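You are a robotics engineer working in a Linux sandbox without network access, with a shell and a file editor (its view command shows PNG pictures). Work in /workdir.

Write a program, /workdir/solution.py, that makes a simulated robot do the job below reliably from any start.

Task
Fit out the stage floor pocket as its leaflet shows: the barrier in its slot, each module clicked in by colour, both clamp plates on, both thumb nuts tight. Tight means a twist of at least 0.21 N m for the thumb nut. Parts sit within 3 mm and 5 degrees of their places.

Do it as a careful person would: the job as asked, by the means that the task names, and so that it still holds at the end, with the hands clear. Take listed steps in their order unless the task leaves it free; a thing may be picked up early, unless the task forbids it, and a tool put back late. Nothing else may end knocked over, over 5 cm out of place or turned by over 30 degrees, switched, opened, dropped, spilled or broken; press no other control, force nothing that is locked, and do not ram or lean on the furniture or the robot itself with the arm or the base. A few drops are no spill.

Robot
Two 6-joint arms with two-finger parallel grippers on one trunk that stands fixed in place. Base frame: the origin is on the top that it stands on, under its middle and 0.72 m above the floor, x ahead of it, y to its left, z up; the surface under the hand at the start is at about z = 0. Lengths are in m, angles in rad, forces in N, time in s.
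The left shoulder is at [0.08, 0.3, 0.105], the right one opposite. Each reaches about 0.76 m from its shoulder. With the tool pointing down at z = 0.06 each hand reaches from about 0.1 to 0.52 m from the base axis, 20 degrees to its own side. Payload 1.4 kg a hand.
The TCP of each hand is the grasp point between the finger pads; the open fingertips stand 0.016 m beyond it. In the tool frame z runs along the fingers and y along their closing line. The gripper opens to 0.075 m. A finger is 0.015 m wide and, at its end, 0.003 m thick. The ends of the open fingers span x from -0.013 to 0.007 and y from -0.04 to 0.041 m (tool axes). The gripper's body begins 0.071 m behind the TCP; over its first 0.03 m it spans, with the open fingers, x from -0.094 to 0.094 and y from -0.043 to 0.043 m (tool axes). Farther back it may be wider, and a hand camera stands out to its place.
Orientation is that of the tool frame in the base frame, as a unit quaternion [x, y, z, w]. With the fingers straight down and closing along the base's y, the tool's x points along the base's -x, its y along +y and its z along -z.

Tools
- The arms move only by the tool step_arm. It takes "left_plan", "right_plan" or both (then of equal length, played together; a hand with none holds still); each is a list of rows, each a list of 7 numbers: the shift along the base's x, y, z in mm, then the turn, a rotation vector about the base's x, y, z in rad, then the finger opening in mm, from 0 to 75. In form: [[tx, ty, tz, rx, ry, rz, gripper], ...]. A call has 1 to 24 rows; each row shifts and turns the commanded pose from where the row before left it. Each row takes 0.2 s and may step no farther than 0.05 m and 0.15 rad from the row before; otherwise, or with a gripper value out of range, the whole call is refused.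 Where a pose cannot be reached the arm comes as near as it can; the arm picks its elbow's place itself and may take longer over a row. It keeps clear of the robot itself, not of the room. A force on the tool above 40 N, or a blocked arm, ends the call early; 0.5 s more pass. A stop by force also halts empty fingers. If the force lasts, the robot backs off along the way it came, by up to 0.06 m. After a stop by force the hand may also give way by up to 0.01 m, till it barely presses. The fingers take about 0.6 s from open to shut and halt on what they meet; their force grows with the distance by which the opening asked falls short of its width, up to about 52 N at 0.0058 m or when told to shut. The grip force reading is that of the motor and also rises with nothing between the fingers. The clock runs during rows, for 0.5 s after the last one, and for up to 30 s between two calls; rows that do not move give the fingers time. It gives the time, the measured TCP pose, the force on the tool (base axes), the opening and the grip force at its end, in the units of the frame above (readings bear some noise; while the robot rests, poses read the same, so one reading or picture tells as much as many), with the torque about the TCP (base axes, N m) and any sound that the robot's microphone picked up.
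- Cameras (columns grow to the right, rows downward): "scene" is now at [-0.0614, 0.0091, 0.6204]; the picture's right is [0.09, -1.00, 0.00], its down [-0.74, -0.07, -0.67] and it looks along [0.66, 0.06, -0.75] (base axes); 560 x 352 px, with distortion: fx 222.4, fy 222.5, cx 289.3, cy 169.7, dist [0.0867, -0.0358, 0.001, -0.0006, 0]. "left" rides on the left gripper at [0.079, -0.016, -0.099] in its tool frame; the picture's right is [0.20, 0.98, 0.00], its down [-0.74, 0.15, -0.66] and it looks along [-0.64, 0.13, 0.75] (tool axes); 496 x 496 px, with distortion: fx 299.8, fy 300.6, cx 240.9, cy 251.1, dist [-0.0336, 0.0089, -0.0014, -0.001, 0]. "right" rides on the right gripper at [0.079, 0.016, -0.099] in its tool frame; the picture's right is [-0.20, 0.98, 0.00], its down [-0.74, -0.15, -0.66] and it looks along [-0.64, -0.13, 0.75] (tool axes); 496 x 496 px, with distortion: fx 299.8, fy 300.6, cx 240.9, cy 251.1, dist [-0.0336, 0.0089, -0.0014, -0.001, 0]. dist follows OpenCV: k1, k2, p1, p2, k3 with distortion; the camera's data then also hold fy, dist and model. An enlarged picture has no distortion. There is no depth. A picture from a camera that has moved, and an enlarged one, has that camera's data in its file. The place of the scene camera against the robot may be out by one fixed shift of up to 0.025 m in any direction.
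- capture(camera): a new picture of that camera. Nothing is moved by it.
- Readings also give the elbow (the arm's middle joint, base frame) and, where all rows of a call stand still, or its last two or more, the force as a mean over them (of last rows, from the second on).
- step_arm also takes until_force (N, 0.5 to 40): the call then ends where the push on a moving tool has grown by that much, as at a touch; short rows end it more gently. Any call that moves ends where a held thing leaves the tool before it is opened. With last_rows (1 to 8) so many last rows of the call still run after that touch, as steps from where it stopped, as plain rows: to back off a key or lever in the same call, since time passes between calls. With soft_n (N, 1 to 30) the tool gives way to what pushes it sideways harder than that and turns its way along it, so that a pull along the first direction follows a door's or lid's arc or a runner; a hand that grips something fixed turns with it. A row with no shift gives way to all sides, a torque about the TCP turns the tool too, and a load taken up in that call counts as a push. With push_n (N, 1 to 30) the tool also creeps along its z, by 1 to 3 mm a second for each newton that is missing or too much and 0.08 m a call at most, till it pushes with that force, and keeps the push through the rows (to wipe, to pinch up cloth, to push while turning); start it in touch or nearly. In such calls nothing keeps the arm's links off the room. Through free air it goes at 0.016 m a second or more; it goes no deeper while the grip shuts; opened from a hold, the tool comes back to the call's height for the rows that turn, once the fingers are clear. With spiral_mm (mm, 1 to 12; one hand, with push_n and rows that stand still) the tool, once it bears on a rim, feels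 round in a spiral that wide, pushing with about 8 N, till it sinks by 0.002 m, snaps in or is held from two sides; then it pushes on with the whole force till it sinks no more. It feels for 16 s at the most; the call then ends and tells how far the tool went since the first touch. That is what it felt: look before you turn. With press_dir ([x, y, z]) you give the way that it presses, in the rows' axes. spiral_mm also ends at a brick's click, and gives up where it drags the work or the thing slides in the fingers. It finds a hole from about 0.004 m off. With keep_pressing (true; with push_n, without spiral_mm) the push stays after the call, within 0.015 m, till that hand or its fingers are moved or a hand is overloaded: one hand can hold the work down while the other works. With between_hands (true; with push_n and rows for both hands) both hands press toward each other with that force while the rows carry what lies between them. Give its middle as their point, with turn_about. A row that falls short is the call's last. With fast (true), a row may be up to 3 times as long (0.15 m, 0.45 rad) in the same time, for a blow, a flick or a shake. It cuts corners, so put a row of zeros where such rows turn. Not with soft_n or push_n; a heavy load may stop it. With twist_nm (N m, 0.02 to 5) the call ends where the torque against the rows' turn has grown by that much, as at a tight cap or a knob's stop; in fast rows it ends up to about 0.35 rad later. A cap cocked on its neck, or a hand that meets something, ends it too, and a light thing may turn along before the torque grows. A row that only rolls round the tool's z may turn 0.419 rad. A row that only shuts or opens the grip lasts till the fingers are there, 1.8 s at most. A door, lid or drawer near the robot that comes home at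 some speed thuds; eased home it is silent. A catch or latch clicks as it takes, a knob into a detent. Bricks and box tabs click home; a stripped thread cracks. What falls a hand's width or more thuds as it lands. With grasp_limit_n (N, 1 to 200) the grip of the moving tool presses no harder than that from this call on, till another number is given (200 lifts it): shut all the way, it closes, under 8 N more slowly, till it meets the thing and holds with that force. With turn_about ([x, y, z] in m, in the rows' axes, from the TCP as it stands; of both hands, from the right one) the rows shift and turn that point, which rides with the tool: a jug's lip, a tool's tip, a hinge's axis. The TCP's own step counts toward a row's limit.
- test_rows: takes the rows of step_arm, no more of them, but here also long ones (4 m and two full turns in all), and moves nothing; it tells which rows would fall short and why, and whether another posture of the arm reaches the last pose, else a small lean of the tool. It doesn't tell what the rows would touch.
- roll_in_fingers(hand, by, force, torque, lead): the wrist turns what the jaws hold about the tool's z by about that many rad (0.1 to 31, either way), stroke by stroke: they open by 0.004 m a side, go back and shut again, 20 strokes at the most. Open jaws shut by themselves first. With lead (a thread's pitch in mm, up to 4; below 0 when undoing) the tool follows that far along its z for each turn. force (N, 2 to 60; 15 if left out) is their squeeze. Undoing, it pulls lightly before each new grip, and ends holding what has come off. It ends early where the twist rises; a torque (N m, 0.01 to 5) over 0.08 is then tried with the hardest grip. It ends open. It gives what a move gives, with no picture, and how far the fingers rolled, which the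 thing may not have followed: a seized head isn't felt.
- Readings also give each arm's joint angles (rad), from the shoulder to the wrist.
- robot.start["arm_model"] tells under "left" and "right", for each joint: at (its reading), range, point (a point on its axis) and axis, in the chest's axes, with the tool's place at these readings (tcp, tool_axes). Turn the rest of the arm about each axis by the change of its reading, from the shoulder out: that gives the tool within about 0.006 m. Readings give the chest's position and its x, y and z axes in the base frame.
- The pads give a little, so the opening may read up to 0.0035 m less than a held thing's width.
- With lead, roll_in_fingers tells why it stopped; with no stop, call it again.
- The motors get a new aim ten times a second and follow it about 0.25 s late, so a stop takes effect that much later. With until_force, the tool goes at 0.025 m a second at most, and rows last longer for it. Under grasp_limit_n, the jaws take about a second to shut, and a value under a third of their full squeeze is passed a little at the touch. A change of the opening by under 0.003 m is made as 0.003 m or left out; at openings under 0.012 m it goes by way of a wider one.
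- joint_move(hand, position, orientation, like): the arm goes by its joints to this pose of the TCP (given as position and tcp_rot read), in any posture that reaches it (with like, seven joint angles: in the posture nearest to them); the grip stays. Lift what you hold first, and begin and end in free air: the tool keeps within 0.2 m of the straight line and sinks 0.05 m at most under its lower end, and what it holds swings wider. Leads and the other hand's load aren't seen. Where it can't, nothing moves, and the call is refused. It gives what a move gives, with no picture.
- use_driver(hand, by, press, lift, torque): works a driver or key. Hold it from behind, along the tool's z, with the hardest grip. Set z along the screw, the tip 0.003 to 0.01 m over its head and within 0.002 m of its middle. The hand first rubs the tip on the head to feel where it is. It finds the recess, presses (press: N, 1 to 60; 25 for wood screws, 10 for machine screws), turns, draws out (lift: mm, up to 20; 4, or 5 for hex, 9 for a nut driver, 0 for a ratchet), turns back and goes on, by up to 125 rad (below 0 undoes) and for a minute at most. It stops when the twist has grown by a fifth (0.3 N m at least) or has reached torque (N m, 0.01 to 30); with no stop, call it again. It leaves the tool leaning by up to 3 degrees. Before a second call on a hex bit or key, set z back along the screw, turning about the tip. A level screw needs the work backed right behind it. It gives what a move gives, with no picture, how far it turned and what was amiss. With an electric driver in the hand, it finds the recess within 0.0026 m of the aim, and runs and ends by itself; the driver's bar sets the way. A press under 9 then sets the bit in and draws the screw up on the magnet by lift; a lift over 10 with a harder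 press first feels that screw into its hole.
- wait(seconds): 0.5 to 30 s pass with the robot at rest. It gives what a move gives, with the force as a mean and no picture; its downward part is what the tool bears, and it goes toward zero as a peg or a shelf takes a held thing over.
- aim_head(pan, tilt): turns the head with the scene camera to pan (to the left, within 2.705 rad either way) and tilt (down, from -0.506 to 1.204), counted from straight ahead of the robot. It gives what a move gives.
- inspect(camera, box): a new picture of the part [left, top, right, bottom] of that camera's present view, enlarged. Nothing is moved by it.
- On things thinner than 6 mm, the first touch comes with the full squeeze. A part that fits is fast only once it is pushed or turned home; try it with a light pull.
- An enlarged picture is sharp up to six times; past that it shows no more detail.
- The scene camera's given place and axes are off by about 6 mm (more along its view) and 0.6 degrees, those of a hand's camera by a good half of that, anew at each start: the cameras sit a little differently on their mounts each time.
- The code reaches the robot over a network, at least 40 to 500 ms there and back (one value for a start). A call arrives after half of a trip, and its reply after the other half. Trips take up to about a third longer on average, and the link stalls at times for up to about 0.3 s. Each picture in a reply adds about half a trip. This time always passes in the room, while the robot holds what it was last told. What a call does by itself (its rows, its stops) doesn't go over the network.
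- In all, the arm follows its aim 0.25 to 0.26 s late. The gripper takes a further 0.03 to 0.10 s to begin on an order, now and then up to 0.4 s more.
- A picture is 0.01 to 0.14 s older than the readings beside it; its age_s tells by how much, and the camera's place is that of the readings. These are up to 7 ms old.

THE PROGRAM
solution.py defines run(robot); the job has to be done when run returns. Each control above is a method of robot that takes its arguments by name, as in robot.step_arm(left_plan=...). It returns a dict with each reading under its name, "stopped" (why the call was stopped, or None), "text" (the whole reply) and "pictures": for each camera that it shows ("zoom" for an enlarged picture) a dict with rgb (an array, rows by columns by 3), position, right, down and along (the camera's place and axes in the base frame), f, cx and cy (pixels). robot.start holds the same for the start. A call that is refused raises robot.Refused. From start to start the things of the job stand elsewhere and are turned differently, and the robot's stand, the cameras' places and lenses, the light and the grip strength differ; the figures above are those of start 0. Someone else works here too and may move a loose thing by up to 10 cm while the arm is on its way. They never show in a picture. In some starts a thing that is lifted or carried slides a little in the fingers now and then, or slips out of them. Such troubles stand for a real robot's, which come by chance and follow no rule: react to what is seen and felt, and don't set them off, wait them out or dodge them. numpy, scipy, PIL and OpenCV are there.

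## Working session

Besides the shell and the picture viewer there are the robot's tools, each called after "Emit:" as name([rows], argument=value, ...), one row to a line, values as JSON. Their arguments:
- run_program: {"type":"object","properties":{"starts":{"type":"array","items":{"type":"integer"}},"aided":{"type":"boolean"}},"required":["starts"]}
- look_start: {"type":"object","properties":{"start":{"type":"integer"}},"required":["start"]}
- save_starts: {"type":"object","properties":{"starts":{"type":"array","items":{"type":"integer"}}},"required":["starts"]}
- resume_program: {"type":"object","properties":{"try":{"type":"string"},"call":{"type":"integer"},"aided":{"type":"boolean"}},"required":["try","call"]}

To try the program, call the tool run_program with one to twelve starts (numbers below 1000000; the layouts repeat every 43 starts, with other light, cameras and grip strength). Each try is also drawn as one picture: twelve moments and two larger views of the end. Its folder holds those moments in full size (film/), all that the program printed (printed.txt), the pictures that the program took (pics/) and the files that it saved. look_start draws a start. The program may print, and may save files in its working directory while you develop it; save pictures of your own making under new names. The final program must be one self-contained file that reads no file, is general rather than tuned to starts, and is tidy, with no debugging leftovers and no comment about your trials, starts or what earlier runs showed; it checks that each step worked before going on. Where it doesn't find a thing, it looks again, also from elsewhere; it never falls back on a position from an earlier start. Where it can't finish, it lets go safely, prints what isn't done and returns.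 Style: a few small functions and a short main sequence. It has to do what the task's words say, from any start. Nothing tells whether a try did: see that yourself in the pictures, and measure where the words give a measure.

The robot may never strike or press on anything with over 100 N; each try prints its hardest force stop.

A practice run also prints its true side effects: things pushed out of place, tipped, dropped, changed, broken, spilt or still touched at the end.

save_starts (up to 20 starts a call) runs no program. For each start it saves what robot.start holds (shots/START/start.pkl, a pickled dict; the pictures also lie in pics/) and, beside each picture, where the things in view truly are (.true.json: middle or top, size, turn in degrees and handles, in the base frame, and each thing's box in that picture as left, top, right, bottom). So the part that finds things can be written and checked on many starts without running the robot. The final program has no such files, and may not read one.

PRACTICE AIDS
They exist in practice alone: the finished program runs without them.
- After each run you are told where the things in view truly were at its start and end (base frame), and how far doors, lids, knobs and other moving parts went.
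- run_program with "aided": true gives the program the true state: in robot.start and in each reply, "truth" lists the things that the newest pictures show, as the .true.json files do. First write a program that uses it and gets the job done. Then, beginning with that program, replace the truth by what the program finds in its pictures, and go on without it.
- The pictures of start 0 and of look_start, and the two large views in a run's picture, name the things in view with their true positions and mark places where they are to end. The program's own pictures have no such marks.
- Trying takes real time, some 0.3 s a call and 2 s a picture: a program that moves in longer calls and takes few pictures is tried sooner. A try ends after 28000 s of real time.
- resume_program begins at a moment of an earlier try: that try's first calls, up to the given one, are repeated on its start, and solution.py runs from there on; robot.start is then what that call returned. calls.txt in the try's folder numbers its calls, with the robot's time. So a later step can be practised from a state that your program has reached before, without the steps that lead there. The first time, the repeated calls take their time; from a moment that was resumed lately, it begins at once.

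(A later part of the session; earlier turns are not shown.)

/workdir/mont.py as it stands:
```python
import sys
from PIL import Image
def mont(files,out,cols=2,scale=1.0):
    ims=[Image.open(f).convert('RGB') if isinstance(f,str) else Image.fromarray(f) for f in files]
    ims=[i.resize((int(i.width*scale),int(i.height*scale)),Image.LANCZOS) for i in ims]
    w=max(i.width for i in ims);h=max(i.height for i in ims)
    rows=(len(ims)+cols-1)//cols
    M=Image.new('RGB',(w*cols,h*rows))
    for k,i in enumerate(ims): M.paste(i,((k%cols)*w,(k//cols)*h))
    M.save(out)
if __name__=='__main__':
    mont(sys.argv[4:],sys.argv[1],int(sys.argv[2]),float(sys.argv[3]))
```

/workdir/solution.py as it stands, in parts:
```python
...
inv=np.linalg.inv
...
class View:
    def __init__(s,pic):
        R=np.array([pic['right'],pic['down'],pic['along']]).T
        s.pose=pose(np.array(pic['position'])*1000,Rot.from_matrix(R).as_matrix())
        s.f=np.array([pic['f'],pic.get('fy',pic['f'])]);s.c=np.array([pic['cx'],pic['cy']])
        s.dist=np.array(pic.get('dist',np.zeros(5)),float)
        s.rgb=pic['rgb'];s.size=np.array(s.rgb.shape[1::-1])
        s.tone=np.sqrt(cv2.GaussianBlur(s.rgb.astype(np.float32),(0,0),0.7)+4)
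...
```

```bash
mkdir -p /workdir/src && cd /workdir
cat > build.py <<'EOF'
import sys,glob,re
arg=sys.argv[1] if len(sys.argv)>1 else None
text='\n\n'.join(open(f).read().strip('\n')+'\n' for f in sorted(glob.glob('/workdir/src/*.py')))
if arg=='final':
    text=''.join(l for l in text.splitlines(True) if not l.rstrip().endswith('#dev'))
else:
    text+='\n\n'+open('/workdir/dev/hooks.py').read()
    open('/workdir/dev/lib.py','w').write(text)
    if arg=='lib': sys.exit()
    if arg: text+='\n\n'+open(arg).read()
open('/workdir/solution.py','w').write(text)
EOF
cat > src/a_geometry.py <<'EOF'
"""Fit out the stage floor pocket: barrier, eight modules, two clamp plates, two thumb nuts.

Lengths are in mm. Poses are 4 x 4 matrices in the pocket's frame unless said otherwise: its origin
is on the table under the pocket's middle, x runs along it to the right, y away from the yellow edge.
The head camera maps the parts; the hand cameras guide every grip and every fit.
"""
import itertools

import cv2
import numpy as np
from numpy.linalg import inv, norm
from scipy.spatial import ConvexHull
from scipy.spatial.transform import Rotation

# ---------------------------------------------------------------- geometry

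X, Y, Z = np.eye(3)
DEG = np.pi / 180


class Trouble(Exception):
    """A step did not work out."""


def pose(place=(0, 0, 0), turn=(0, 0, 0)):
    T = np.eye(4)
    T[:3, :3] = cv2.Rodrigues(np.array(turn, float))[0]
    T[:3, 3] = place
    return T


def turn_of(T):
    return Rotation.from_matrix(T[:3, :3]).as_rotvec()


def turn_about(point, turn):
    return pose(point, turn) @ pose(-np.asarray(point, float))


def carry(T, points):
    return np.asarray(points, float) @ T[:3, :3].T + T[:3, 3]


def change(A, B):
    """Shift and turn that take pose A to pose B, in the axes both are given in."""
    return np.r_[B[:3, 3] - A[:3, 3], turn_of(B @ inv(A))]


def moved(T, step):
    return pose(step[:3]) @ turn_about(T[:3, 3], step[3:]) @ T


def raised(T, height):
    return pose(height * Z) @ T


def unit(v):
    return v / (norm(v, axis=-1, keepdims=True) + 1e-12)


def dot(a, b):
    return (a * b).sum(-1)


class Solid:
    """The convex hull of some corners, which may also offer edges for the cameras to match."""

    def __init__(self, corners, edges=None):
        self.corners = np.array(corners, float)
        self.planes = np.unique(ConvexHull(self.corners).equations.round(5), axis=0)
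        self.edges = edges

    def distance(self, points):
        return (points @ self.planes[:, :3].T + self.planes[:, 3]).max(-1)

    def hides(self, eye, points, shrink):
        start = self.planes[:, :3] @ eye + self.planes[:, 3] + shrink
        rate = (points - eye) @ self.planes[:, :3].T + 1e-9
        cut = -start / rate
        return np.where(rate < 0, cut, 0).max(1) < np.where(rate > 0, cut, 1).min(1).clip(max=1)

    def probes(self, step=9):
        """Points on the edges and diagonals, for testing against other solids."""
        pairs = itertools.combinations(self.corners, 2)
        points = np.vstack([np.linspace(a, b, int(norm(a - b) / step) + 2) for a, b in pairs])
        points = points[self.distance(points) > -0.1]
        return points[np.unique((points / (step / 2)).round(), axis=0, return_index=True)[1]]


def line(a, b, step=3.0):
    """Edge samples from a to b, as rows of a point and a direction."""
    a, b = np.array(a, float), np.array(b, float)
    count = max(int(norm(b - a) / step), 1)
    share = (np.arange(count) + 0.5) / count
    return np.c_[a + share[:, None] * (b - a), np.tile(unit(b - a), (count, 1))]


def chain(points, step=3.0):
    return np.vstack([line(a, b, step) for a, b in zip(points, points[1:])])


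def circle(x, y, z, radius, count=24):
    angle = np.linspace(0, 2 * np.pi, count + 1)
    return np.c_[x + radius * np.cos(angle), y + radius * np.sin(angle), np.full(count + 1, z)]


def ring(x, y, z, radius, count=24):
    return chain(circle(x, y, z, radius / np.cos(np.pi / count), count), 99)


def oblong(x, y, z, width, depth):
    signs = (-1, -1), (1, -1), (1, 1), (-1, 1), (-1, -1)
    return np.array([(x + a * width / 2, y + b * depth / 2, z) for a, b in signs])


def box(low, high, rounding=None, step=3.0):
    """A box; given the rounding of its edges, these are matched in pictures."""
    middle, half = np.add(high, low) / 2, np.subtract(high, low) / 2

    def edges(eye):
        found = []
        for along, first, second in (X, Y, Z), (Y, Z, X), (Z, X, Y):
            for a, b in itertools.product((first, -first), (second, -second)):
                spine = middle + (a + b) * (half - rounding)
                fronts = [(eye - spine) @ face > 0 for face in (a, b)]
                if any(fronts):
                    out = unit(a + b if all(fronts) else np.cross(along, eye - spine))
                    at = spine + rounding * out * np.sign(out @ (a + b))
                    found.append(line(at - along * (half - rounding), at + along * (half - rounding), step))
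        return np.vstack(found) if found else np.zeros((0, 6))

    return Solid(list(itertools.product(*zip(low, high))), None if rounding is None else edges)


def rod(x, y, low, high, radius, matched=False):
    """An upright cylinder; if matched, its flanks and its upper rim are matched in pictures."""
    def edges(eye):
        toward = np.r_[eye[:2] - (x, y), 0]
        near = min(radius / (norm(toward) + 1e-9), 1)
        sides = [radius * (near * unit(toward) + s * np.sqrt(1 - near ** 2) * np.cross(Z, unit(toward)))
                 for s in (-1, 1)]
        flanks = [line(side + (x, y, low), side + (x, y, high), 2) for side in sides]
        return np.vstack(flanks + [ring(x, y, high, radius)])

    corners = [circle(x, y, z, radius, 12)[1:] for z in (low, high)]
    return Solid(np.vstack(corners), edges if matched else None)


class Shape:
    """Solids, the drawn lines on them, and flat patches that lack the thing's own colour."""

    def __init__(self, solids, marks=(), patches=()):
        self.solids, self.marks, self.patches = solids, list(marks), patches
        self.corners = np.vstack([solid.corners for solid in solids])
        self.middle = (self.corners.min(0) + self.corners.max(0)) / 2
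        self.radius = norm(self.corners - self.middle, axis=1).max()

    def hides(self, eye, points, shrink=0.6):
        return np.any([solid.hides(eye, points, shrink) for solid in self.solids], axis=0)

    def edges(self, eye):
        found = np.vstack(self.marks + [solid.edges(eye) for solid in self.solids if solid.edges])
        return found[~self.hides(eye, found[:, :3])]

    def distance(self, points):
        return np.min([solid.distance(points) for solid in self.solids], axis=0)
EOF
cat > src/b_parts.py <<'EOF'
# ---------------------------------------------------------------- the parts and the robot's shape

DECK, SHOULDER, STUD_TOP, ROW = 40, 56, 86, 46
COLUMNS = -98, -42, 42, 98
LABELS = {ROW: ("orange", "white", "white", "orange"), -ROW: ("red", "blue", "yellow", "green")}


def star(z, lobe=15.5, dip=12.3):
    angle = np.linspace(0, 2 * np.pi, 61)
    radius = (lobe + dip) / 2 + (lobe - dip) / 2 * np.cos(6 * angle)
    return np.c_[radius * np.cos(angle), radius * np.sin(angle), np.full(61, z)]


POCKET = Shape(
    [box((-135, -80, 0), (135, 80, DECK), 0, 5)]
    + [rod(0, y, *size) for y in LABELS for size in ((DECK, SHOULDER, 8), (SHOULDER, STUD_TOP, 4))],
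    [chain(oblong(0, 0, DECK, 201.6, 5.6), 5), line((-135, -70, DECK), (135, -70, DECK), 5)]
    + [chain(oblong(x, y, DECK, 35.6, 35.6), 4) for x in COLUMNS for y in LABELS]
    + [chain(oblong(x, y, DECK, 32, 12), 4) for x in COLUMNS for y in (-20, 20)])
MODULE = Shape(
    [box((-17, -17, 2), (17, 17, 34), 1.2, 2.5), box((-16, -16, 0), (16, 16, 2)),
     rod(0, 0, 34, 44.5, 14, True), rod(0, 0, 44.5, 46, 12.5)],
    [ring(0, 0, 46, 11), chain(oblong(0, 0, 0, 32, 32))],
    [(oblong(0, 0, 0, 32, 32), -Z), (circle(0, 0, 46, 11), Z)])
BARRIER = Shape([box((-100, -2, 0), (100, 2, 42), 0)])
PLATE = Shape([box((-125, -24, 0), (125, 24, 7), 0, 4)],
              [ring(x, 0, 7, 15) for x in COLUMNS] + [ring(0, 0, 7, 4.75, 12)],
              [(circle(x, 0, 7, 14), Z) for x in COLUMNS])
NUT = Shape([rod(0, 0, 0, 18, 14.5)], [chain(star(18), 99), ring(0, 0, 18, 5, 16)], [(circle(0, 0, 18, 5), Z)])
BLOCK = Shape([box((-60, -20, -6), (60, 20, 14))])
BATTENS = Shape([box((x - 8, -30, -16), (x + 8, 30, 0)) for x in (-72, 72)])

# A finger in the tool's axes, y counted outward from the jaw: its outline, and slices through it.
FINGER_OUTLINE = ((-49.8, 3.2, -32), (-27.6, 1.4, -8), (-7.3, 1, 16), (4.7, 1, 16), (4.7, 3.8, 16),
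                  (5.1, 8.5, -12), (5.3, 23.3, -48))
FINGER_SLICES = ((16, -8, 7, 4), (-12, -31, 7, 9), (-48, -66, 7, 24), (-71, -90, 7, 32))
PALM = [box((-94, -45, -98), (10, 45, -71)), rod(-44, 0, -170, -98, 32)]
POST = Shape([rod(-25, 0, 0, 25, 60), rod(-35, 0, 25, 700, 35)])


def hand_shape(side, gap):
    """Fingers, palm and camera in the tool's frame."""
    fingers = [Solid([(x, s * (gap / 2 + y), z) for z, back, front, thick in pair
                      for x in (back, front) for y in (0, thick)])
               for s in (-1, 1) for pair in zip(FINGER_SLICES, FINGER_SLICES[1:])]
    camera = box((64, -16 * side - 14, -120), (97, -16 * side + 14, -86))
    return Shape(fingers + PALM + [camera])


class Thing:
    """A shape at a pose. Parts to be fitted also have a colour and a goal."""

    def __init__(self, shape, at=None, colour=None):
        self.shape, self.at, self.colour = shape, at, colour
        self.seated = False

    def middle(self):
        return carry(self.at, self.shape.middle)
EOF
cat > src/c_vision.py <<'EOF'
# ---------------------------------------------------------------- pictures

class View:
    """A picture, its lens, and the camera's pose: as the robot gives it, and as best known."""

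    def __init__(self, picture):
        axes = np.array([picture["right"], picture["down"], picture["along"]]).T
        self.given = pose(np.array(picture["position"]) * 1000, turn_of(axes))
        self.at = self.given
        self.focal = np.array([picture["f"], picture.get("fy", picture["f"])])
        self.centre = np.array([picture["cx"], picture["cy"]])
        self.distortion = np.array(picture.get("dist", np.zeros(5)), float)
        self.rgb = cv2.GaussianBlur(picture["rgb"].astype(np.float32), (0, 0), 0.7)
        self.size = np.array(self.rgb.shape[1::-1])

    def pixels(self, points):
        local = carry(inv(self.at), points)
        flat = np.clip(local[..., :2] / np.maximum(local[..., 2:], 1), -1.5, 1.5)
        x, y = flat[..., 0], flat[..., 1]
        k1, k2, p1, p2, k3 = self.distortion
        r = x * x + y * y
        k = 1 + r * (k1 + r * (k2 + r * k3))
        bent = x * k + 2 * p1 * x * y + p2 * (r + 2 * x * x), y * k + 2 * p2 * x * y + p1 * (r + 2 * y * y)
        return np.stack(bent, -1) * self.focal + self.centre

    def on_level(self, pixel, height):
        """The point at that height which the pixel shows."""
        flat = (np.reshape(pixel, (1, 1, 2)) - self.centre) / self.focal
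        ray = self.at[:3, :3] @ np.r_[cv2.undistortPoints(flat, np.eye(3), self.distortion).ravel(), 1]
        return self.at[:3, 3] + ray * (height - self.at[2, 3]) / min(ray[2], -0.05)

    def within(self, pixels, margin=3):
        return ((pixels > margin) & (pixels < self.size - 1 - margin)).all(-1)

    def scale(self, point):
        """Pixels to the millimetre at that point."""
        return self.focal[0] / max(carry(inv(self.at), point)[2], 30)


def sample(image, pixels):
    pixels = pixels.astype(np.float32)
    return cv2.remap(image, pixels[..., 0], pixels[..., 1], cv2.INTER_LINEAR, borderMode=cv2.BORDER_REPLICATE)


def hidden(view, points, things, shrink=-0.8):
    mask = np.zeros(len(points), bool)
    for thing in things:
        back = inv(thing.at)
        mask |= thing.shape.hides(carry(back, view.at[:3, 3]), carry(back, points), shrink)
    return mask


def shown_edges(view, shape, at, others):
    """The shape's edge samples that should show: points, pixels, and directions across them."""
    edges = shape.edges(carry(inv(at), view.at[:3, 3]))
    points, ahead = carry(at, edges[:, :3]), carry(at, edges[:, :3] + 0.2 * edges[:, 3:])
    pixels = view.pixels(points)
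    along = unit(view.pixels(ahead) - pixels)
    keep = view.within(pixels) & (carry(inv(view.at), points)[:, 2] > 15)
    keep[keep] = ~hidden(view, points[keep], others)
    return points[keep], pixels[keep], along[keep] @ np.array([[0, 1], [-1, 0]])


def steps_across(view, pixels, across, reach):
    """Where, and how strongly, the colour steps within reach across each edge sample."""
    offsets = np.arange(-reach - 1, reach + 1.1, 0.5)
    track = pixels[:, None] + offsets[:, None] * across[:, None]
    along = across[:, None] @ np.array([[0, 1], [-1, 0]])
    profile = sum(sample(view.rgb, track + k * along) for k in (-1.2, 0, 1.2)) / 3
    slope = norm(profile[:, 2:] - profile[:, :-2], axis=2)
    before, here, after = slope[:, :-2], slope[:, 1:-1], slope[:, 2:]
    strength = here / np.sqrt(profile[:, 2:-2].mean(2) + 20)
    place = offsets[2:-2] + 0.25 * (before - after) / np.minimum(before - 2 * here + after, -1e-6)
    return place, np.where((here > before) & (here >= after), np.clip(strength - 0.25, 0, 1), 0)


class Match:
    """A pose fitted to a picture, the share of edge samples that bear it out, and their number."""

    def __init__(self, at, support=0.0, count=0):
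        self.at, self.support, self.count = at, support, count


def match_edges(view, shape, guess, doubt, others=(), reach=6, start=None, pivot=None):
    """Fit a pose to the picture's edges. Doubt is the guess's spread: three shifts, three turns."""
    pivot = carry(guess, shape.middle) if pivot is None else pivot
    doubt = np.asarray(doubt, float)
    doubt = np.diag(doubt) if doubt.ndim == 1 else doubt
    prior = inv(doubt @ doubt.T)
    at = guess if start is None else start
    while True:
        points, pixels, across = shown_edges(view, shape, at, others)
        if len(points) < 12:
            return Match(guess)
        place, strength = steps_across(view, pixels, across, reach)
        centre = carry(at @ inv(guess), pivot)
        rate = np.stack([dot(view.pixels(points + 0.1 * axis) - pixels, across) / 0.1 for axis in (X, Y, Z)], 1)
        rate = np.c_[rate, np.cross(points - centre, rate)]
        strayed = np.r_[centre - pivot, turn_of(at @ inv(guess))]
        step, rows = np.zeros(6), np.arange(len(points))
        for width in reach / 2, reach / 3, reach / 4:
            weights = strength * np.exp(-0.5 * ((place - (rate @ step)[:, None]) / width) ** 2)
            best = weights.argmax(1)
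            weight, wanted = weights[rows, best], place[rows, best]
            weighted = rate.T * weight / max(width, 1) ** 2
            step = np.linalg.solve(weighted @ rate + prior, weighted @ wanted - prior @ strayed)
        at = pose(step[:3]) @ turn_about(centre, step[3:]) @ at
        if reach <= 2:
            near = np.abs(wanted - rate @ step) < 1
            return Match(at, np.mean(near * np.minimum(4 * strength[rows, best], 1)), len(points))
        reach = max(round(reach * 0.7), 2)


def seek_edges(view, shape, guess, doubt, others=(), pivot=None):
    """As match_edges, but first trying many poses within the doubt of the guess."""
    pivot = carry(guess, shape.middle) if pivot is None else pivot
    doubt = np.asarray(doubt, float)
    doubt = np.diag(doubt) if doubt.ndim == 1 else doubt
    points, _, across = shown_edges(view, shape, guess, others)
    if len(points) < 12:
        return Match(guess)
    chance = np.random.default_rng(0)
    some = chance.permutation(len(points))[:250]
    sector = np.round(np.arctan2(across[some, 1], across[some, 0]) / np.pi * 8).astype(int) % 8
    tone = np.sqrt(view.rgb + 4)
    dx, dy = cv2.Sobel(tone, -1, 1, 0) / 8, cv2.Sobel(tone, -1, 0, 1) / 8
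    slopes = np.minimum([norm(dx * np.cos(a) + dy * np.sin(a), axis=2)
                         for a in np.arange(8, dtype=np.float32) * np.pi / 8], 0.8)
    slopes = np.maximum(slopes - 0.7 * np.roll(slopes, 4, 0) - 0.04, 0)
    trials = chance.normal(size=(2500, 6)) @ doubt.T
    for blur, spread in (4, 0.35), (3, 0.2), (2.5, 0.1), (1.5, 0):
        maps = np.array([cv2.GaussianBlur(slope, (0, 0), blur) for slope in slopes])
        turns = Rotation.from_rotvec(trials[:, 3:]).as_matrix().transpose(0, 2, 1)
        pixels = view.pixels((points[some] - pivot) @ turns + pivot + trials[:, None, :3])
        column, row = np.clip(pixels.round(), 0, view.size - 1).astype(int).transpose(2, 0, 1)
        score = (maps[sector, row, column] * view.within(pixels)).mean(1)
        best = trials[np.argsort(-score)[:12]]
        trials = np.vstack([best, np.repeat(best, 70, 0) + spread * chance.normal(size=(840, 6)) @ doubt.T])
    start = pose(best[0, :3]) @ turn_about(pivot, best[0, 3:]) @ guess
    return match_edges(view, shape, guess, 2 * doubt, others, 4, start, pivot)


def find_pocket(view):
    """The pocket's pose in the view's frame, by matching a drawing of it to the levelled picture."""
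    cell, size = 4, 100
    grid = np.stack(np.meshgrid(np.arange(0, 900, cell), np.arange(-700, 700, cell), [DECK], indexing="ij"), -1)
    level = sample(cv2.GaussianBlur(view.rgb, (0, 0), 0.6), view.pixels(grid[:, :, 0]))
    paints = {"orange": (235, 120, 50), "white": (240, 240, 240), "red": (200, 50, 45),
              "blue": (50, 90, 190), "yellow": (235, 205, 60), "green": (50, 145, 75)}
    drawing = [((0, 0, 270, 160), (150, 150, 150)), ((0, -75, 270, 10), paints["yellow"]), ((0, 0, 200, 5), (40,) * 3)]
    for y, colours in LABELS.items():
        for x, colour in zip(COLUMNS, colours):
            drawing += [((x, y, 36, 36), (55,) * 3), ((x, np.sign(y) * 20, 32, 12), paints[colour])]
    contrast = np.array([[0.33, 0.8, 0.5], [0.33, -0.8, 0.5], [0.33, 0, -1]], np.float32)
    found = []
    for yaw in np.arange(0, 360, 4) * DEG:
        template = np.full((size, size, 3), (190, 155, 105), np.uint8)
        for (x, y, width, depth), paint in drawing:
            corners = carry(pose(turn=yaw * Z), oblong(x, y, 0, width, depth))[:, 1::-1] / cell + size // 2
            cv2.fillConvexPoly(template, (corners * 16).astype(np.int32), paint, cv2.LINE_8, 4)
        fine = [cv2.GaussianBlur(a, (0, 0), 1) - cv2.GaussianBlur(a, (0, 0), 6)
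                for a in (level @ contrast, template.astype(np.float32) @ contrast)]
        _, score, _, (column, row) = cv2.minMaxLoc(cv2.matchTemplate(*fine, cv2.TM_CCOEFF_NORMED))
        found.append((score, yaw, *grid[row + size // 2, column + size // 2, 0, :2]))
    score, yaw, x, y = max(found)
    return Match(pose((x, y, 0), yaw * Z), score)
EOF
cat > src/d_arm.py <<'EOF'
# ---------------------------------------------------------------- the arms

SIDES = {"left": 1, "right": -1}
LOW = np.array([-2.4, -1.3, 0.5, -1.45, 0.15, -2.0])
HIGH = np.array([2.2, 1.9, 2.95, 1.485, 2.99, 2.0])
FRICTION = np.array([0.42, 1.1, 1.05, 1.0, 0.95, 1.05]) * DEG
PARKED = np.array([-1.75, 0.25, 1.45, 1.2, np.pi / 2, 0])


def links(side, q):
    """The frames of shoulder, elbow, wrist and tool in the robot's base frame."""
    shoulder = pose((60, 300 * side, 0), -side * q[0] * Z) @ pose((20, 0, 105), q[1] * Y)
    elbow = shoulder @ pose((0, 0, 264), (q[2] - np.pi / 2) * Y)
    wrist = elbow @ pose((245, 0, 60), q[3] * Y)
    flange = wrist @ pose((74, 0, 0), side * (q[4] - np.pi / 2) * Z) @ pose((166.4, 0, 0), -side * q[5] * X)
    return shoulder, elbow, wrist, flange @ pose((0, 0, -44), np.pi / 2 * Y)


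def joints_for(side, T):
    """The joint angles for one or many tool poses in the base frame, whatever the joints' limits."""
    x, y, z, place = (T[..., :3, k] for k in range(4))
    wrist = place - 44 * x - 166.4 * z - (60, 300 * side, 105)
    yaw = np.arctan2(wrist[..., 1], wrist[..., 0])
    out = np.stack([np.cos(yaw), np.sin(yaw), 0 * yaw], -1)
    pitch = np.arctan2(-z[..., 2], dot(z, out))
    up = out * np.sin(pitch)[..., None] + Z * np.cos(pitch)[..., None]
    far, high = dot(wrist, out) - 20 - 74 * np.cos(pitch), wrist[..., 2] + 74 * np.sin(pitch)
    forearm = np.hypot(245, 60)
    bend = np.arccos(np.clip((far ** 2 + high ** 2 - 264 ** 2 - forearm ** 2) / (2 * 264 * forearm), -1, 1))
    shoulder = np.arctan2(far, high) - np.arctan2(forearm * np.sin(bend), 264 + forearm * np.cos(bend))
    elbow = bend + np.arctan2(60, 245)
    lean = np.arcsin(np.clip(dot(z, np.cross(Z, out)), -1, 1))
    return np.stack([-side * yaw, shoulder, elbow, pitch - shoulder - elbow + np.pi / 2,
                     np.pi / 2 + side * lean, -side * np.arctan2(dot(y, up), -dot(x, up))], -1)


class Arm:
    """One arm: moves it against its joints' friction, and knows where its hand truly is."""

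    def __init__(self, robot, name):
        self.robot, self.name, self.side = robot, name, SIDES[name]
        self.base = np.eye(4)
        self.offset, self.play, self.lead = np.zeros((3, 6))
        self.opening, self.held, self.grasp = 75, None, None
        self.read(robot.start)
        self.given_mount = inv(self.as_read(self.q)) @ View(robot.start["pictures"][name]).given
        self.mount = self.given_mount

    def as_read(self, q):
        return links(self.side, q)[-1]

    def tool(self, q=None):
        return self.base @ self.as_read((self.q if q is None else q) + self.offset + self.play)

    def solve(self, tool):
        return joints_for(self.side, inv(self.base) @ tool) - self.offset - self.play

    def read(self, reply):
        q = np.delete(reply[self.name + "_joint angles"], 2)
        place = self.as_read(q)[:3, 3]
        rate = np.array([self.as_read(q + 1e-4 * e)[:3, 3] - place for e in np.eye(6)]).T / 1e-4
        miss = np.array(reply[self.name + "_position"]) * 1000 - place
        self.q = q + rate.T @ np.linalg.solve(rate @ rate.T + 1e4 * np.eye(3), miss)
        self.gap = reply[self.name + "_finger_gap"] * 1000
        self.force = self.base[:3, :3] @ reply[self.name + "_contact_force"]
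        self.moment = self.base[:3, :3] @ reply[self.name + "_moment"]
        self.reply = reply

    def send(self, aims, rests=0, **options):
        """Take the commanded joint angles through the aims; tells whether all rows were run."""
        rows, aim, start = [], self.q + self.lead, self.q
        pace = 2.2 if options.get("fast") else 1
        for goal in aims:
            step = change(self.as_read(aim), self.as_read(goal))
            count = int(max(norm(step[:3]) / 40, norm(step[3:]) / 0.13, np.abs(goal - aim).max() / 0.13) / pace) + 1
            poses = [self.as_read(q) for q in np.linspace(aim, goal, count + 1)]
            rows += [change(a, b) for a, b in zip(poses, poses[1:])]
            aim = goal
        rows = [[*map(float, row), float(self.opening)] for row in rows + [np.zeros(6)] * rests]
        for first in range(0, len(rows), 24):
            self.read(self.robot.step_arm(**{self.name + "_plan": rows[first:first + 24]}, **options))
            note("call", self, start, aim, len(rows), options)  #dev
            if self.reply["stopped"] or any("reach" in key for key in self.reply):
                self.lead = np.zeros(6)
                return False
        self.lead = aim - self.q
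        return True

    def follow(self, path, rests=1, free=True, **options):
        """Take the joints themselves along the path, leading each by what its friction holds back."""
        q, aim, aims = self.q.copy(), self.q + self.lead, []
        for goal in path:
            moving = np.abs(goal - q) > 0.04 * DEG
            aim = np.where(moving, goal + np.sign(goal - q) * FRICTION, aim)
            q = np.where(moving, goal, q)
            aims.append(aim)
        done = self.send(aims, rests, **options)
        if free:
            self.lead = np.clip(self.lead, -FRICTION, FRICTION)
        return done

    def capture(self, box=None):
        """A picture from the hand camera, placed by the arm's readings at that moment."""
        reply = self.robot.inspect(camera=self.name, box=box) if box else self.robot.capture(camera=self.name)
        view = View(reply["pictures"]["zoom" if box else self.name])
        q = joints_for(self.side, view.given @ inv(self.given_mount))
        self.lead, self.q = self.lead + self.q - q, q
        view.at = self.tool() @ self.mount
        note("view", self, reply)  #dev
        return view

    def find_mount(self):
        """Find where the camera truly sits on the hand, from the outline of the open fingers."""
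        view = self.capture()
        view.at = self.given_mount
        outline = [chain((np.add(FINGER_OUTLINE, (0, self.gap / 2, 0)) * (1, s, 1)), 2) for s in (-1, 1)]
        doubt = np.kron(np.eye(2), view.at[:3, :3]) * (2.5, 2.5, 4.5, 0.003, 0.003, 0.003)
        found = seek_edges(view, Shape(PALM, outline), np.eye(4), doubt, pivot=view.at[:3, 3])
        note("mount", self.name, found.support, change(self.given_mount, inv(found.at) @ self.given_mount))  #dev
        if found.support > 0.6:
            self.mount = inv(found.at) @ self.given_mount
        return found.support > 0.6
EOF
cat > dev/hooks.py <<'EOF'
import pickle, time, traceback
np.set_printoptions(precision=2, suppress=True, linewidth=170)
LOG = []
TXT = []
STATE = {'t': 0.0, 'n': 0, 'pic': None}
def fmt(a):
    if isinstance(a, np.ndarray) and a.shape == (4, 4): return str(np.r_[a[:3, 3], turn_of(a) / DEG].round(1))
    if isinstance(a, float): return f'{a:.2f}'
    return str(a)
def note(tag, *a):
    if tag == 'call':
        arm, start, aim, n, options = a
        r = arm.reply
        LOG.append(('call', arm.name, start.copy(), np.array(aim), arm.q.copy(), n, options, r['text'], r.get('truth')))
        odd = [l for l in r['text'].split('\n') if not l.startswith(('time', 'left_', 'right_', 'chest', 'head', 'left joints', 'right joints', 'truth'))]
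        if odd or r['stopped']: note('reply', arm.name, r['stopped'], odd)
    elif tag == 'view':
        arm, reply = a
        LOG.append(('view', arm.name, STATE['n'], dict(q=arm.q.copy(), lead=arm.lead.copy(), gap=arm.gap, tool=arm.tool(), mount=arm.mount, base=arm.base, grasp=arm.grasp), reply.get('truth')))
    elif tag == 'data':
        LOG.append(('data', STATE['n']) + a)
    else:
        TXT.append(f"{STATE['n']:4d} {STATE['t']:6.1f} {tag} " + ' '.join(fmt(x) for x in a))
        with open('notes.txt', 'a') as f: f.write(TXT[-1] + '\n')
class Counted:
    def __init__(self, robot): self.r = robot; self.start = robot.start; self.Refused = robot.Refused
    def __getattr__(self, name):
        def call(**kw):
            r = getattr(self.r, name)(**kw)
            STATE['n'] += 1; STATE['t'] = r.get('time', STATE['t']); STATE['truth'] = r.get('truth') or STATE.get('truth')
            return r
        return call
def logged(f):
    def run(robot):
        try: f(Counted(robot))
        except Exception: print(traceback.format_exc()[-900:])
        finally:
            pickle.dump(LOG, open('log.pkl', 'wb')); print('cpu', round(time.process_time()))
    return run
def load_pic(folder, n):
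    import glob, json
    f = glob.glob(f'{folder}/pics/{n:03d}_*.png')[0]
    p = json.load(open(f[:-3] + 'json')); p['rgb'] = cv2.imread(f)[:, :, ::-1].copy()
    return p
def draw(view, shape, at, others=(), col=(0, 255, 0), im=None, k=2):
    if im is None: im = cv2.resize(view.rgb.clip(0, 255).astype(np.uint8), None, fx=k, fy=k, interpolation=cv2.INTER_CUBIC)
    for p in shown_edges(view, shape, at, others)[1]:
        cv2.circle(im, tuple(np.round(((p + .5) * k - .5) * 16).astype(int)), 14, col, -1, cv2.LINE_AA, 4)
    return im
if 'run' in globals(): run = logged(run)
EOF
python3 build.py lib && cat > dev/t8.py <<'EOF'
import sys;sys.path[:0]=['dev','.']
from lib import *
import json,glob
for s in range(20):
    S=pickle.load(open(f'shots/{s}/start.pkl','rb'))
    v=View(S['pictures']['scene']);t=time.time();m=find_pocket(v);t=time.time()-t
    m2=seek_edges(v,POCKET,m.at,[4,4,8,.01,.01,.03])
    class R:
        start=S
        def capture(self,camera): return S
    out=[]
    for h in SIDES:
        a=Arm(R(),h);TXT.clear();a.find_mount();out.append(TXT[-1][17:])
    print(s,round(m.support,2),fmt(m2.at),round(m2.support,2),round(t,1),*out)
EOF
python3 dev/t8.py; rm -f notes.txt
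```

```text
0 0.51 [392.9 113.7 -12.1   0.1   0.4 -90.3] 0.89 1.0  left 0.9726713 [ 3.18  0.22 -4.03  0.    0.   -0.  ]  right 0.9929578 [ 3.68 -2.22 -3.72 -0.    0.    0.  ]
1 0.48 [386.3 201.8  -8.1   0.7   0.6 -89.4] 0.91 0.9  left 1.0 [-0.6  -0.64 -0.71 -0.    0.   -0.  ]  right 0.99991125 [-0.87 -0.14  2.88 -0.01 -0.    0.  ]
2 0.51 [371.6 108.9  -3.    0.2   0.4 -90. ] 0.9 0.9  left 0.97183096 [-1.09 -2.36 -3.17 -0.   -0.    0.  ]  right 1.0 [ 8.12 -0.25 -7.14 -0.01 -0.    0.  ]
3 0.49 [377.    3.9  -7.8   0.4   0.1 -89.9] 0.9 0.9  left 0.9510941 [ 6.89  1.35 -3.39 -0.    0.   -0.  ]  right 0.99058896 [-3.32 -1.53 -3.22  0.   -0.    0.  ]
4 0.53 [379.2 100.7  -5.3   0.   -0.  -89.4] 0.92 0.9  left 0.95726013 [ 2.83 -1.52 -3.36 -0.   -0.    0.  ]  right 0.97887325 [-0.34  3.01 -3.34 -0.01 -0.    0.  ]
5 0.48 [376.9  -0.9  -5.6  -0.1  -0.2 -89.4] 0.91 0.9  left 0.9680148 [-3.5   2.9  -1.35 -0.   -0.   -0.  ]  right 0.97183096 [ 0.06 -1.8   3.65 -0.   -0.    0.  ]
6 0.55 [382.9  96.7  -9.4   0.3  -0.6 -90.2] 0.89 1.0  left 0.9774977 [-1.43 -2.92  5.69 -0.01  0.    0.  ]  right 0.9859155 [-1.19  0.7   3.22 -0.    0.    0.  ]
7 0.51 [374.3 209.3 -11.1   0.5   0.5 -89.4] 0.92 1.0  left 0.95569086 [-1.64  0.63 -5.49  0.   -0.   -0.  ]  right 0.9929578 [ 6.01  3.81 -4.23  0.   -0.   -0.  ]
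8 0.57 [376.6 102.9  -2.3   0.1   0.1 -90.5] 0.9 1.0  left 0.98333526 [-0.84 -1.6  -0.09  0.    0.    0.  ]  right 0.9980924 [ 2.01  0.25 -4.8  -0.    0.   -0.  ]
9 0.59 [ 412.9 -149.9    4.5   -0.1   -0.2  -44.9] 0.92 1.0  left 1.0 [ 1.1   1.02 -5.85 -0.01 -0.    0.  ]  right 0.9577465 [-2.07 -4.01  4.62 -0.    0.   -0.  ]
10 0.47 [383.6 209.5  -3.1  -0.2  -0.1 -89.9] 0.91 1.0  left 1.0 [ 1.54 -1.42 -2.99  0.    0.   -0.  ]  right 0.99162143 [-0.76 -1.36 -0.67 -0.   -0.   -0.  ]
11 0.5 [382.4   7.   -7.6  -0.3   0.7 -89.8] 0.89 1.0  left 0.98160845 [-0.02  3.69 -0.4   0.    0.   -0.  ]  right 0.95544726 [ 0.26  0.49 -3.72 -0.   -0.   -0.  ]
12 0.52 [384.8 -12.9  -5.3  -0.5  -0.4 -89.7] 0.91 1.0  left 0.9929578 [ 2.65  2.08 -0.42 -0.    0.   -0.  ]  right 0.9748658 [-1.35 -1.72  1.03 -0.    0.    0.  ]
13 0.47 [369.4 111.5  -7.9   0.1   0.9 -90. ] 0.92 1.0  left 0.9761345 [-3.13 -0.21  0.35  0.   -0.   -0.  ]  right 0.9678578 [-4.46 -0.54  7.28 -0.    0.   -0.  ]
14 0.57 [377.3   9.   -8.2  -0.3   0.4 -90.2] 0.91 0.9  left 0.9891499 [ 3.26 -0.58  0.22  0.    0.    0.  ]  right 0.98246735 [-3.58  0.05  6.62  0.   -0.   -0.  ]
15 0.56 [378.6   4.3  -6.6  -0.1  -0.3 -90.4] 0.93 1.0  left 0.96478873 [ 1.93  0.05 -6.55  0.   -0.01 -0.  ]  right 0.96313345 [-0.62  0.82 -2.77  0.   -0.   -0.  ]
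16 0.43 [384.1 182.3 -14.1   0.2  -0.2 -89.9] 0.9 1.0  left 0.95590454 [-0.6   1.54  1.25 -0.    0.    0.  ]  right 0.9859155 [ 5.27  3.14  0.99 -0.01  0.    0.  ]
17 0.53 [381.7   8.6 -11.6  -0.3   0.2 -89.7] 0.91 1.0  left 0.96478873 [ 1.51  1.06 -1.4  -0.    0.   -0.  ]  right 0.978567 [-2.08 -3.41 -3.59 -0.01 -0.    0.  ]
18 0.53 [383.4 111.4   0.4   0.4  -0.2 -89.8] 0.94 1.0  left 0.97887325 [-2.92  0.19  1.07 -0.   -0.   -0.  ]  right 0.98999614 [-5.38 -1.34  2.96 -0.    0.   -0.  ]
19 0.53 [376.8   1.1  -4.6  -0.5   0.7 -89.9] 0.9 1.0  left 0.97183096 [ 1.86  1.89 -1.41 -0.   -0.01 -0.  ]  right 0.96846974 [-6.51 -1.79  5.7  -0.   -0.    0.  ]
```

```bash
cd /workdir && ls && wc -l src/*.py dev/*.py && cat build.py
```

```text
build.py
dev
mont.py
pics
runs
shots
solution.py
src
start0
stats.py
  166 src/a_geometry.py
   58 src/b_parts.py
  166 src/c_vision.py
  122 src/d_arm.py
  113 dev/core0.py
   50 dev/hooks.py
   37 dev/kin0.py
  570 dev/lib.py
   18 dev/rect.py
   22 dev/t1.py
   17 dev/t2.py
   11 dev/t3.py
   18 dev/t4.py
   28 dev/t5.py
   18 dev/t6.py
   50 dev/t7.py
   14 dev/t8.py
 1478 total
import sys,glob,re
arg=sys.argv[1] if len(sys.argv)>1 else None
text='\n\n'.join(open(f).read().strip('\n')+'\n' for f in sorted(glob.glob('/workdir/src/*.py')))
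if arg=='final':
    text=''.join(l for l in text.splitlines(True) if not l.rstrip().endswith('#dev'))
else:
    text+='\n\n'+open('/workdir/dev/hooks.py').read()
    open('/workdir/dev/lib.py','w').write(text)
    if arg=='lib': sys.exit()
    if arg: text+='\n\n'+open(arg).read()
open('/workdir/solution.py','w').write(text)
```

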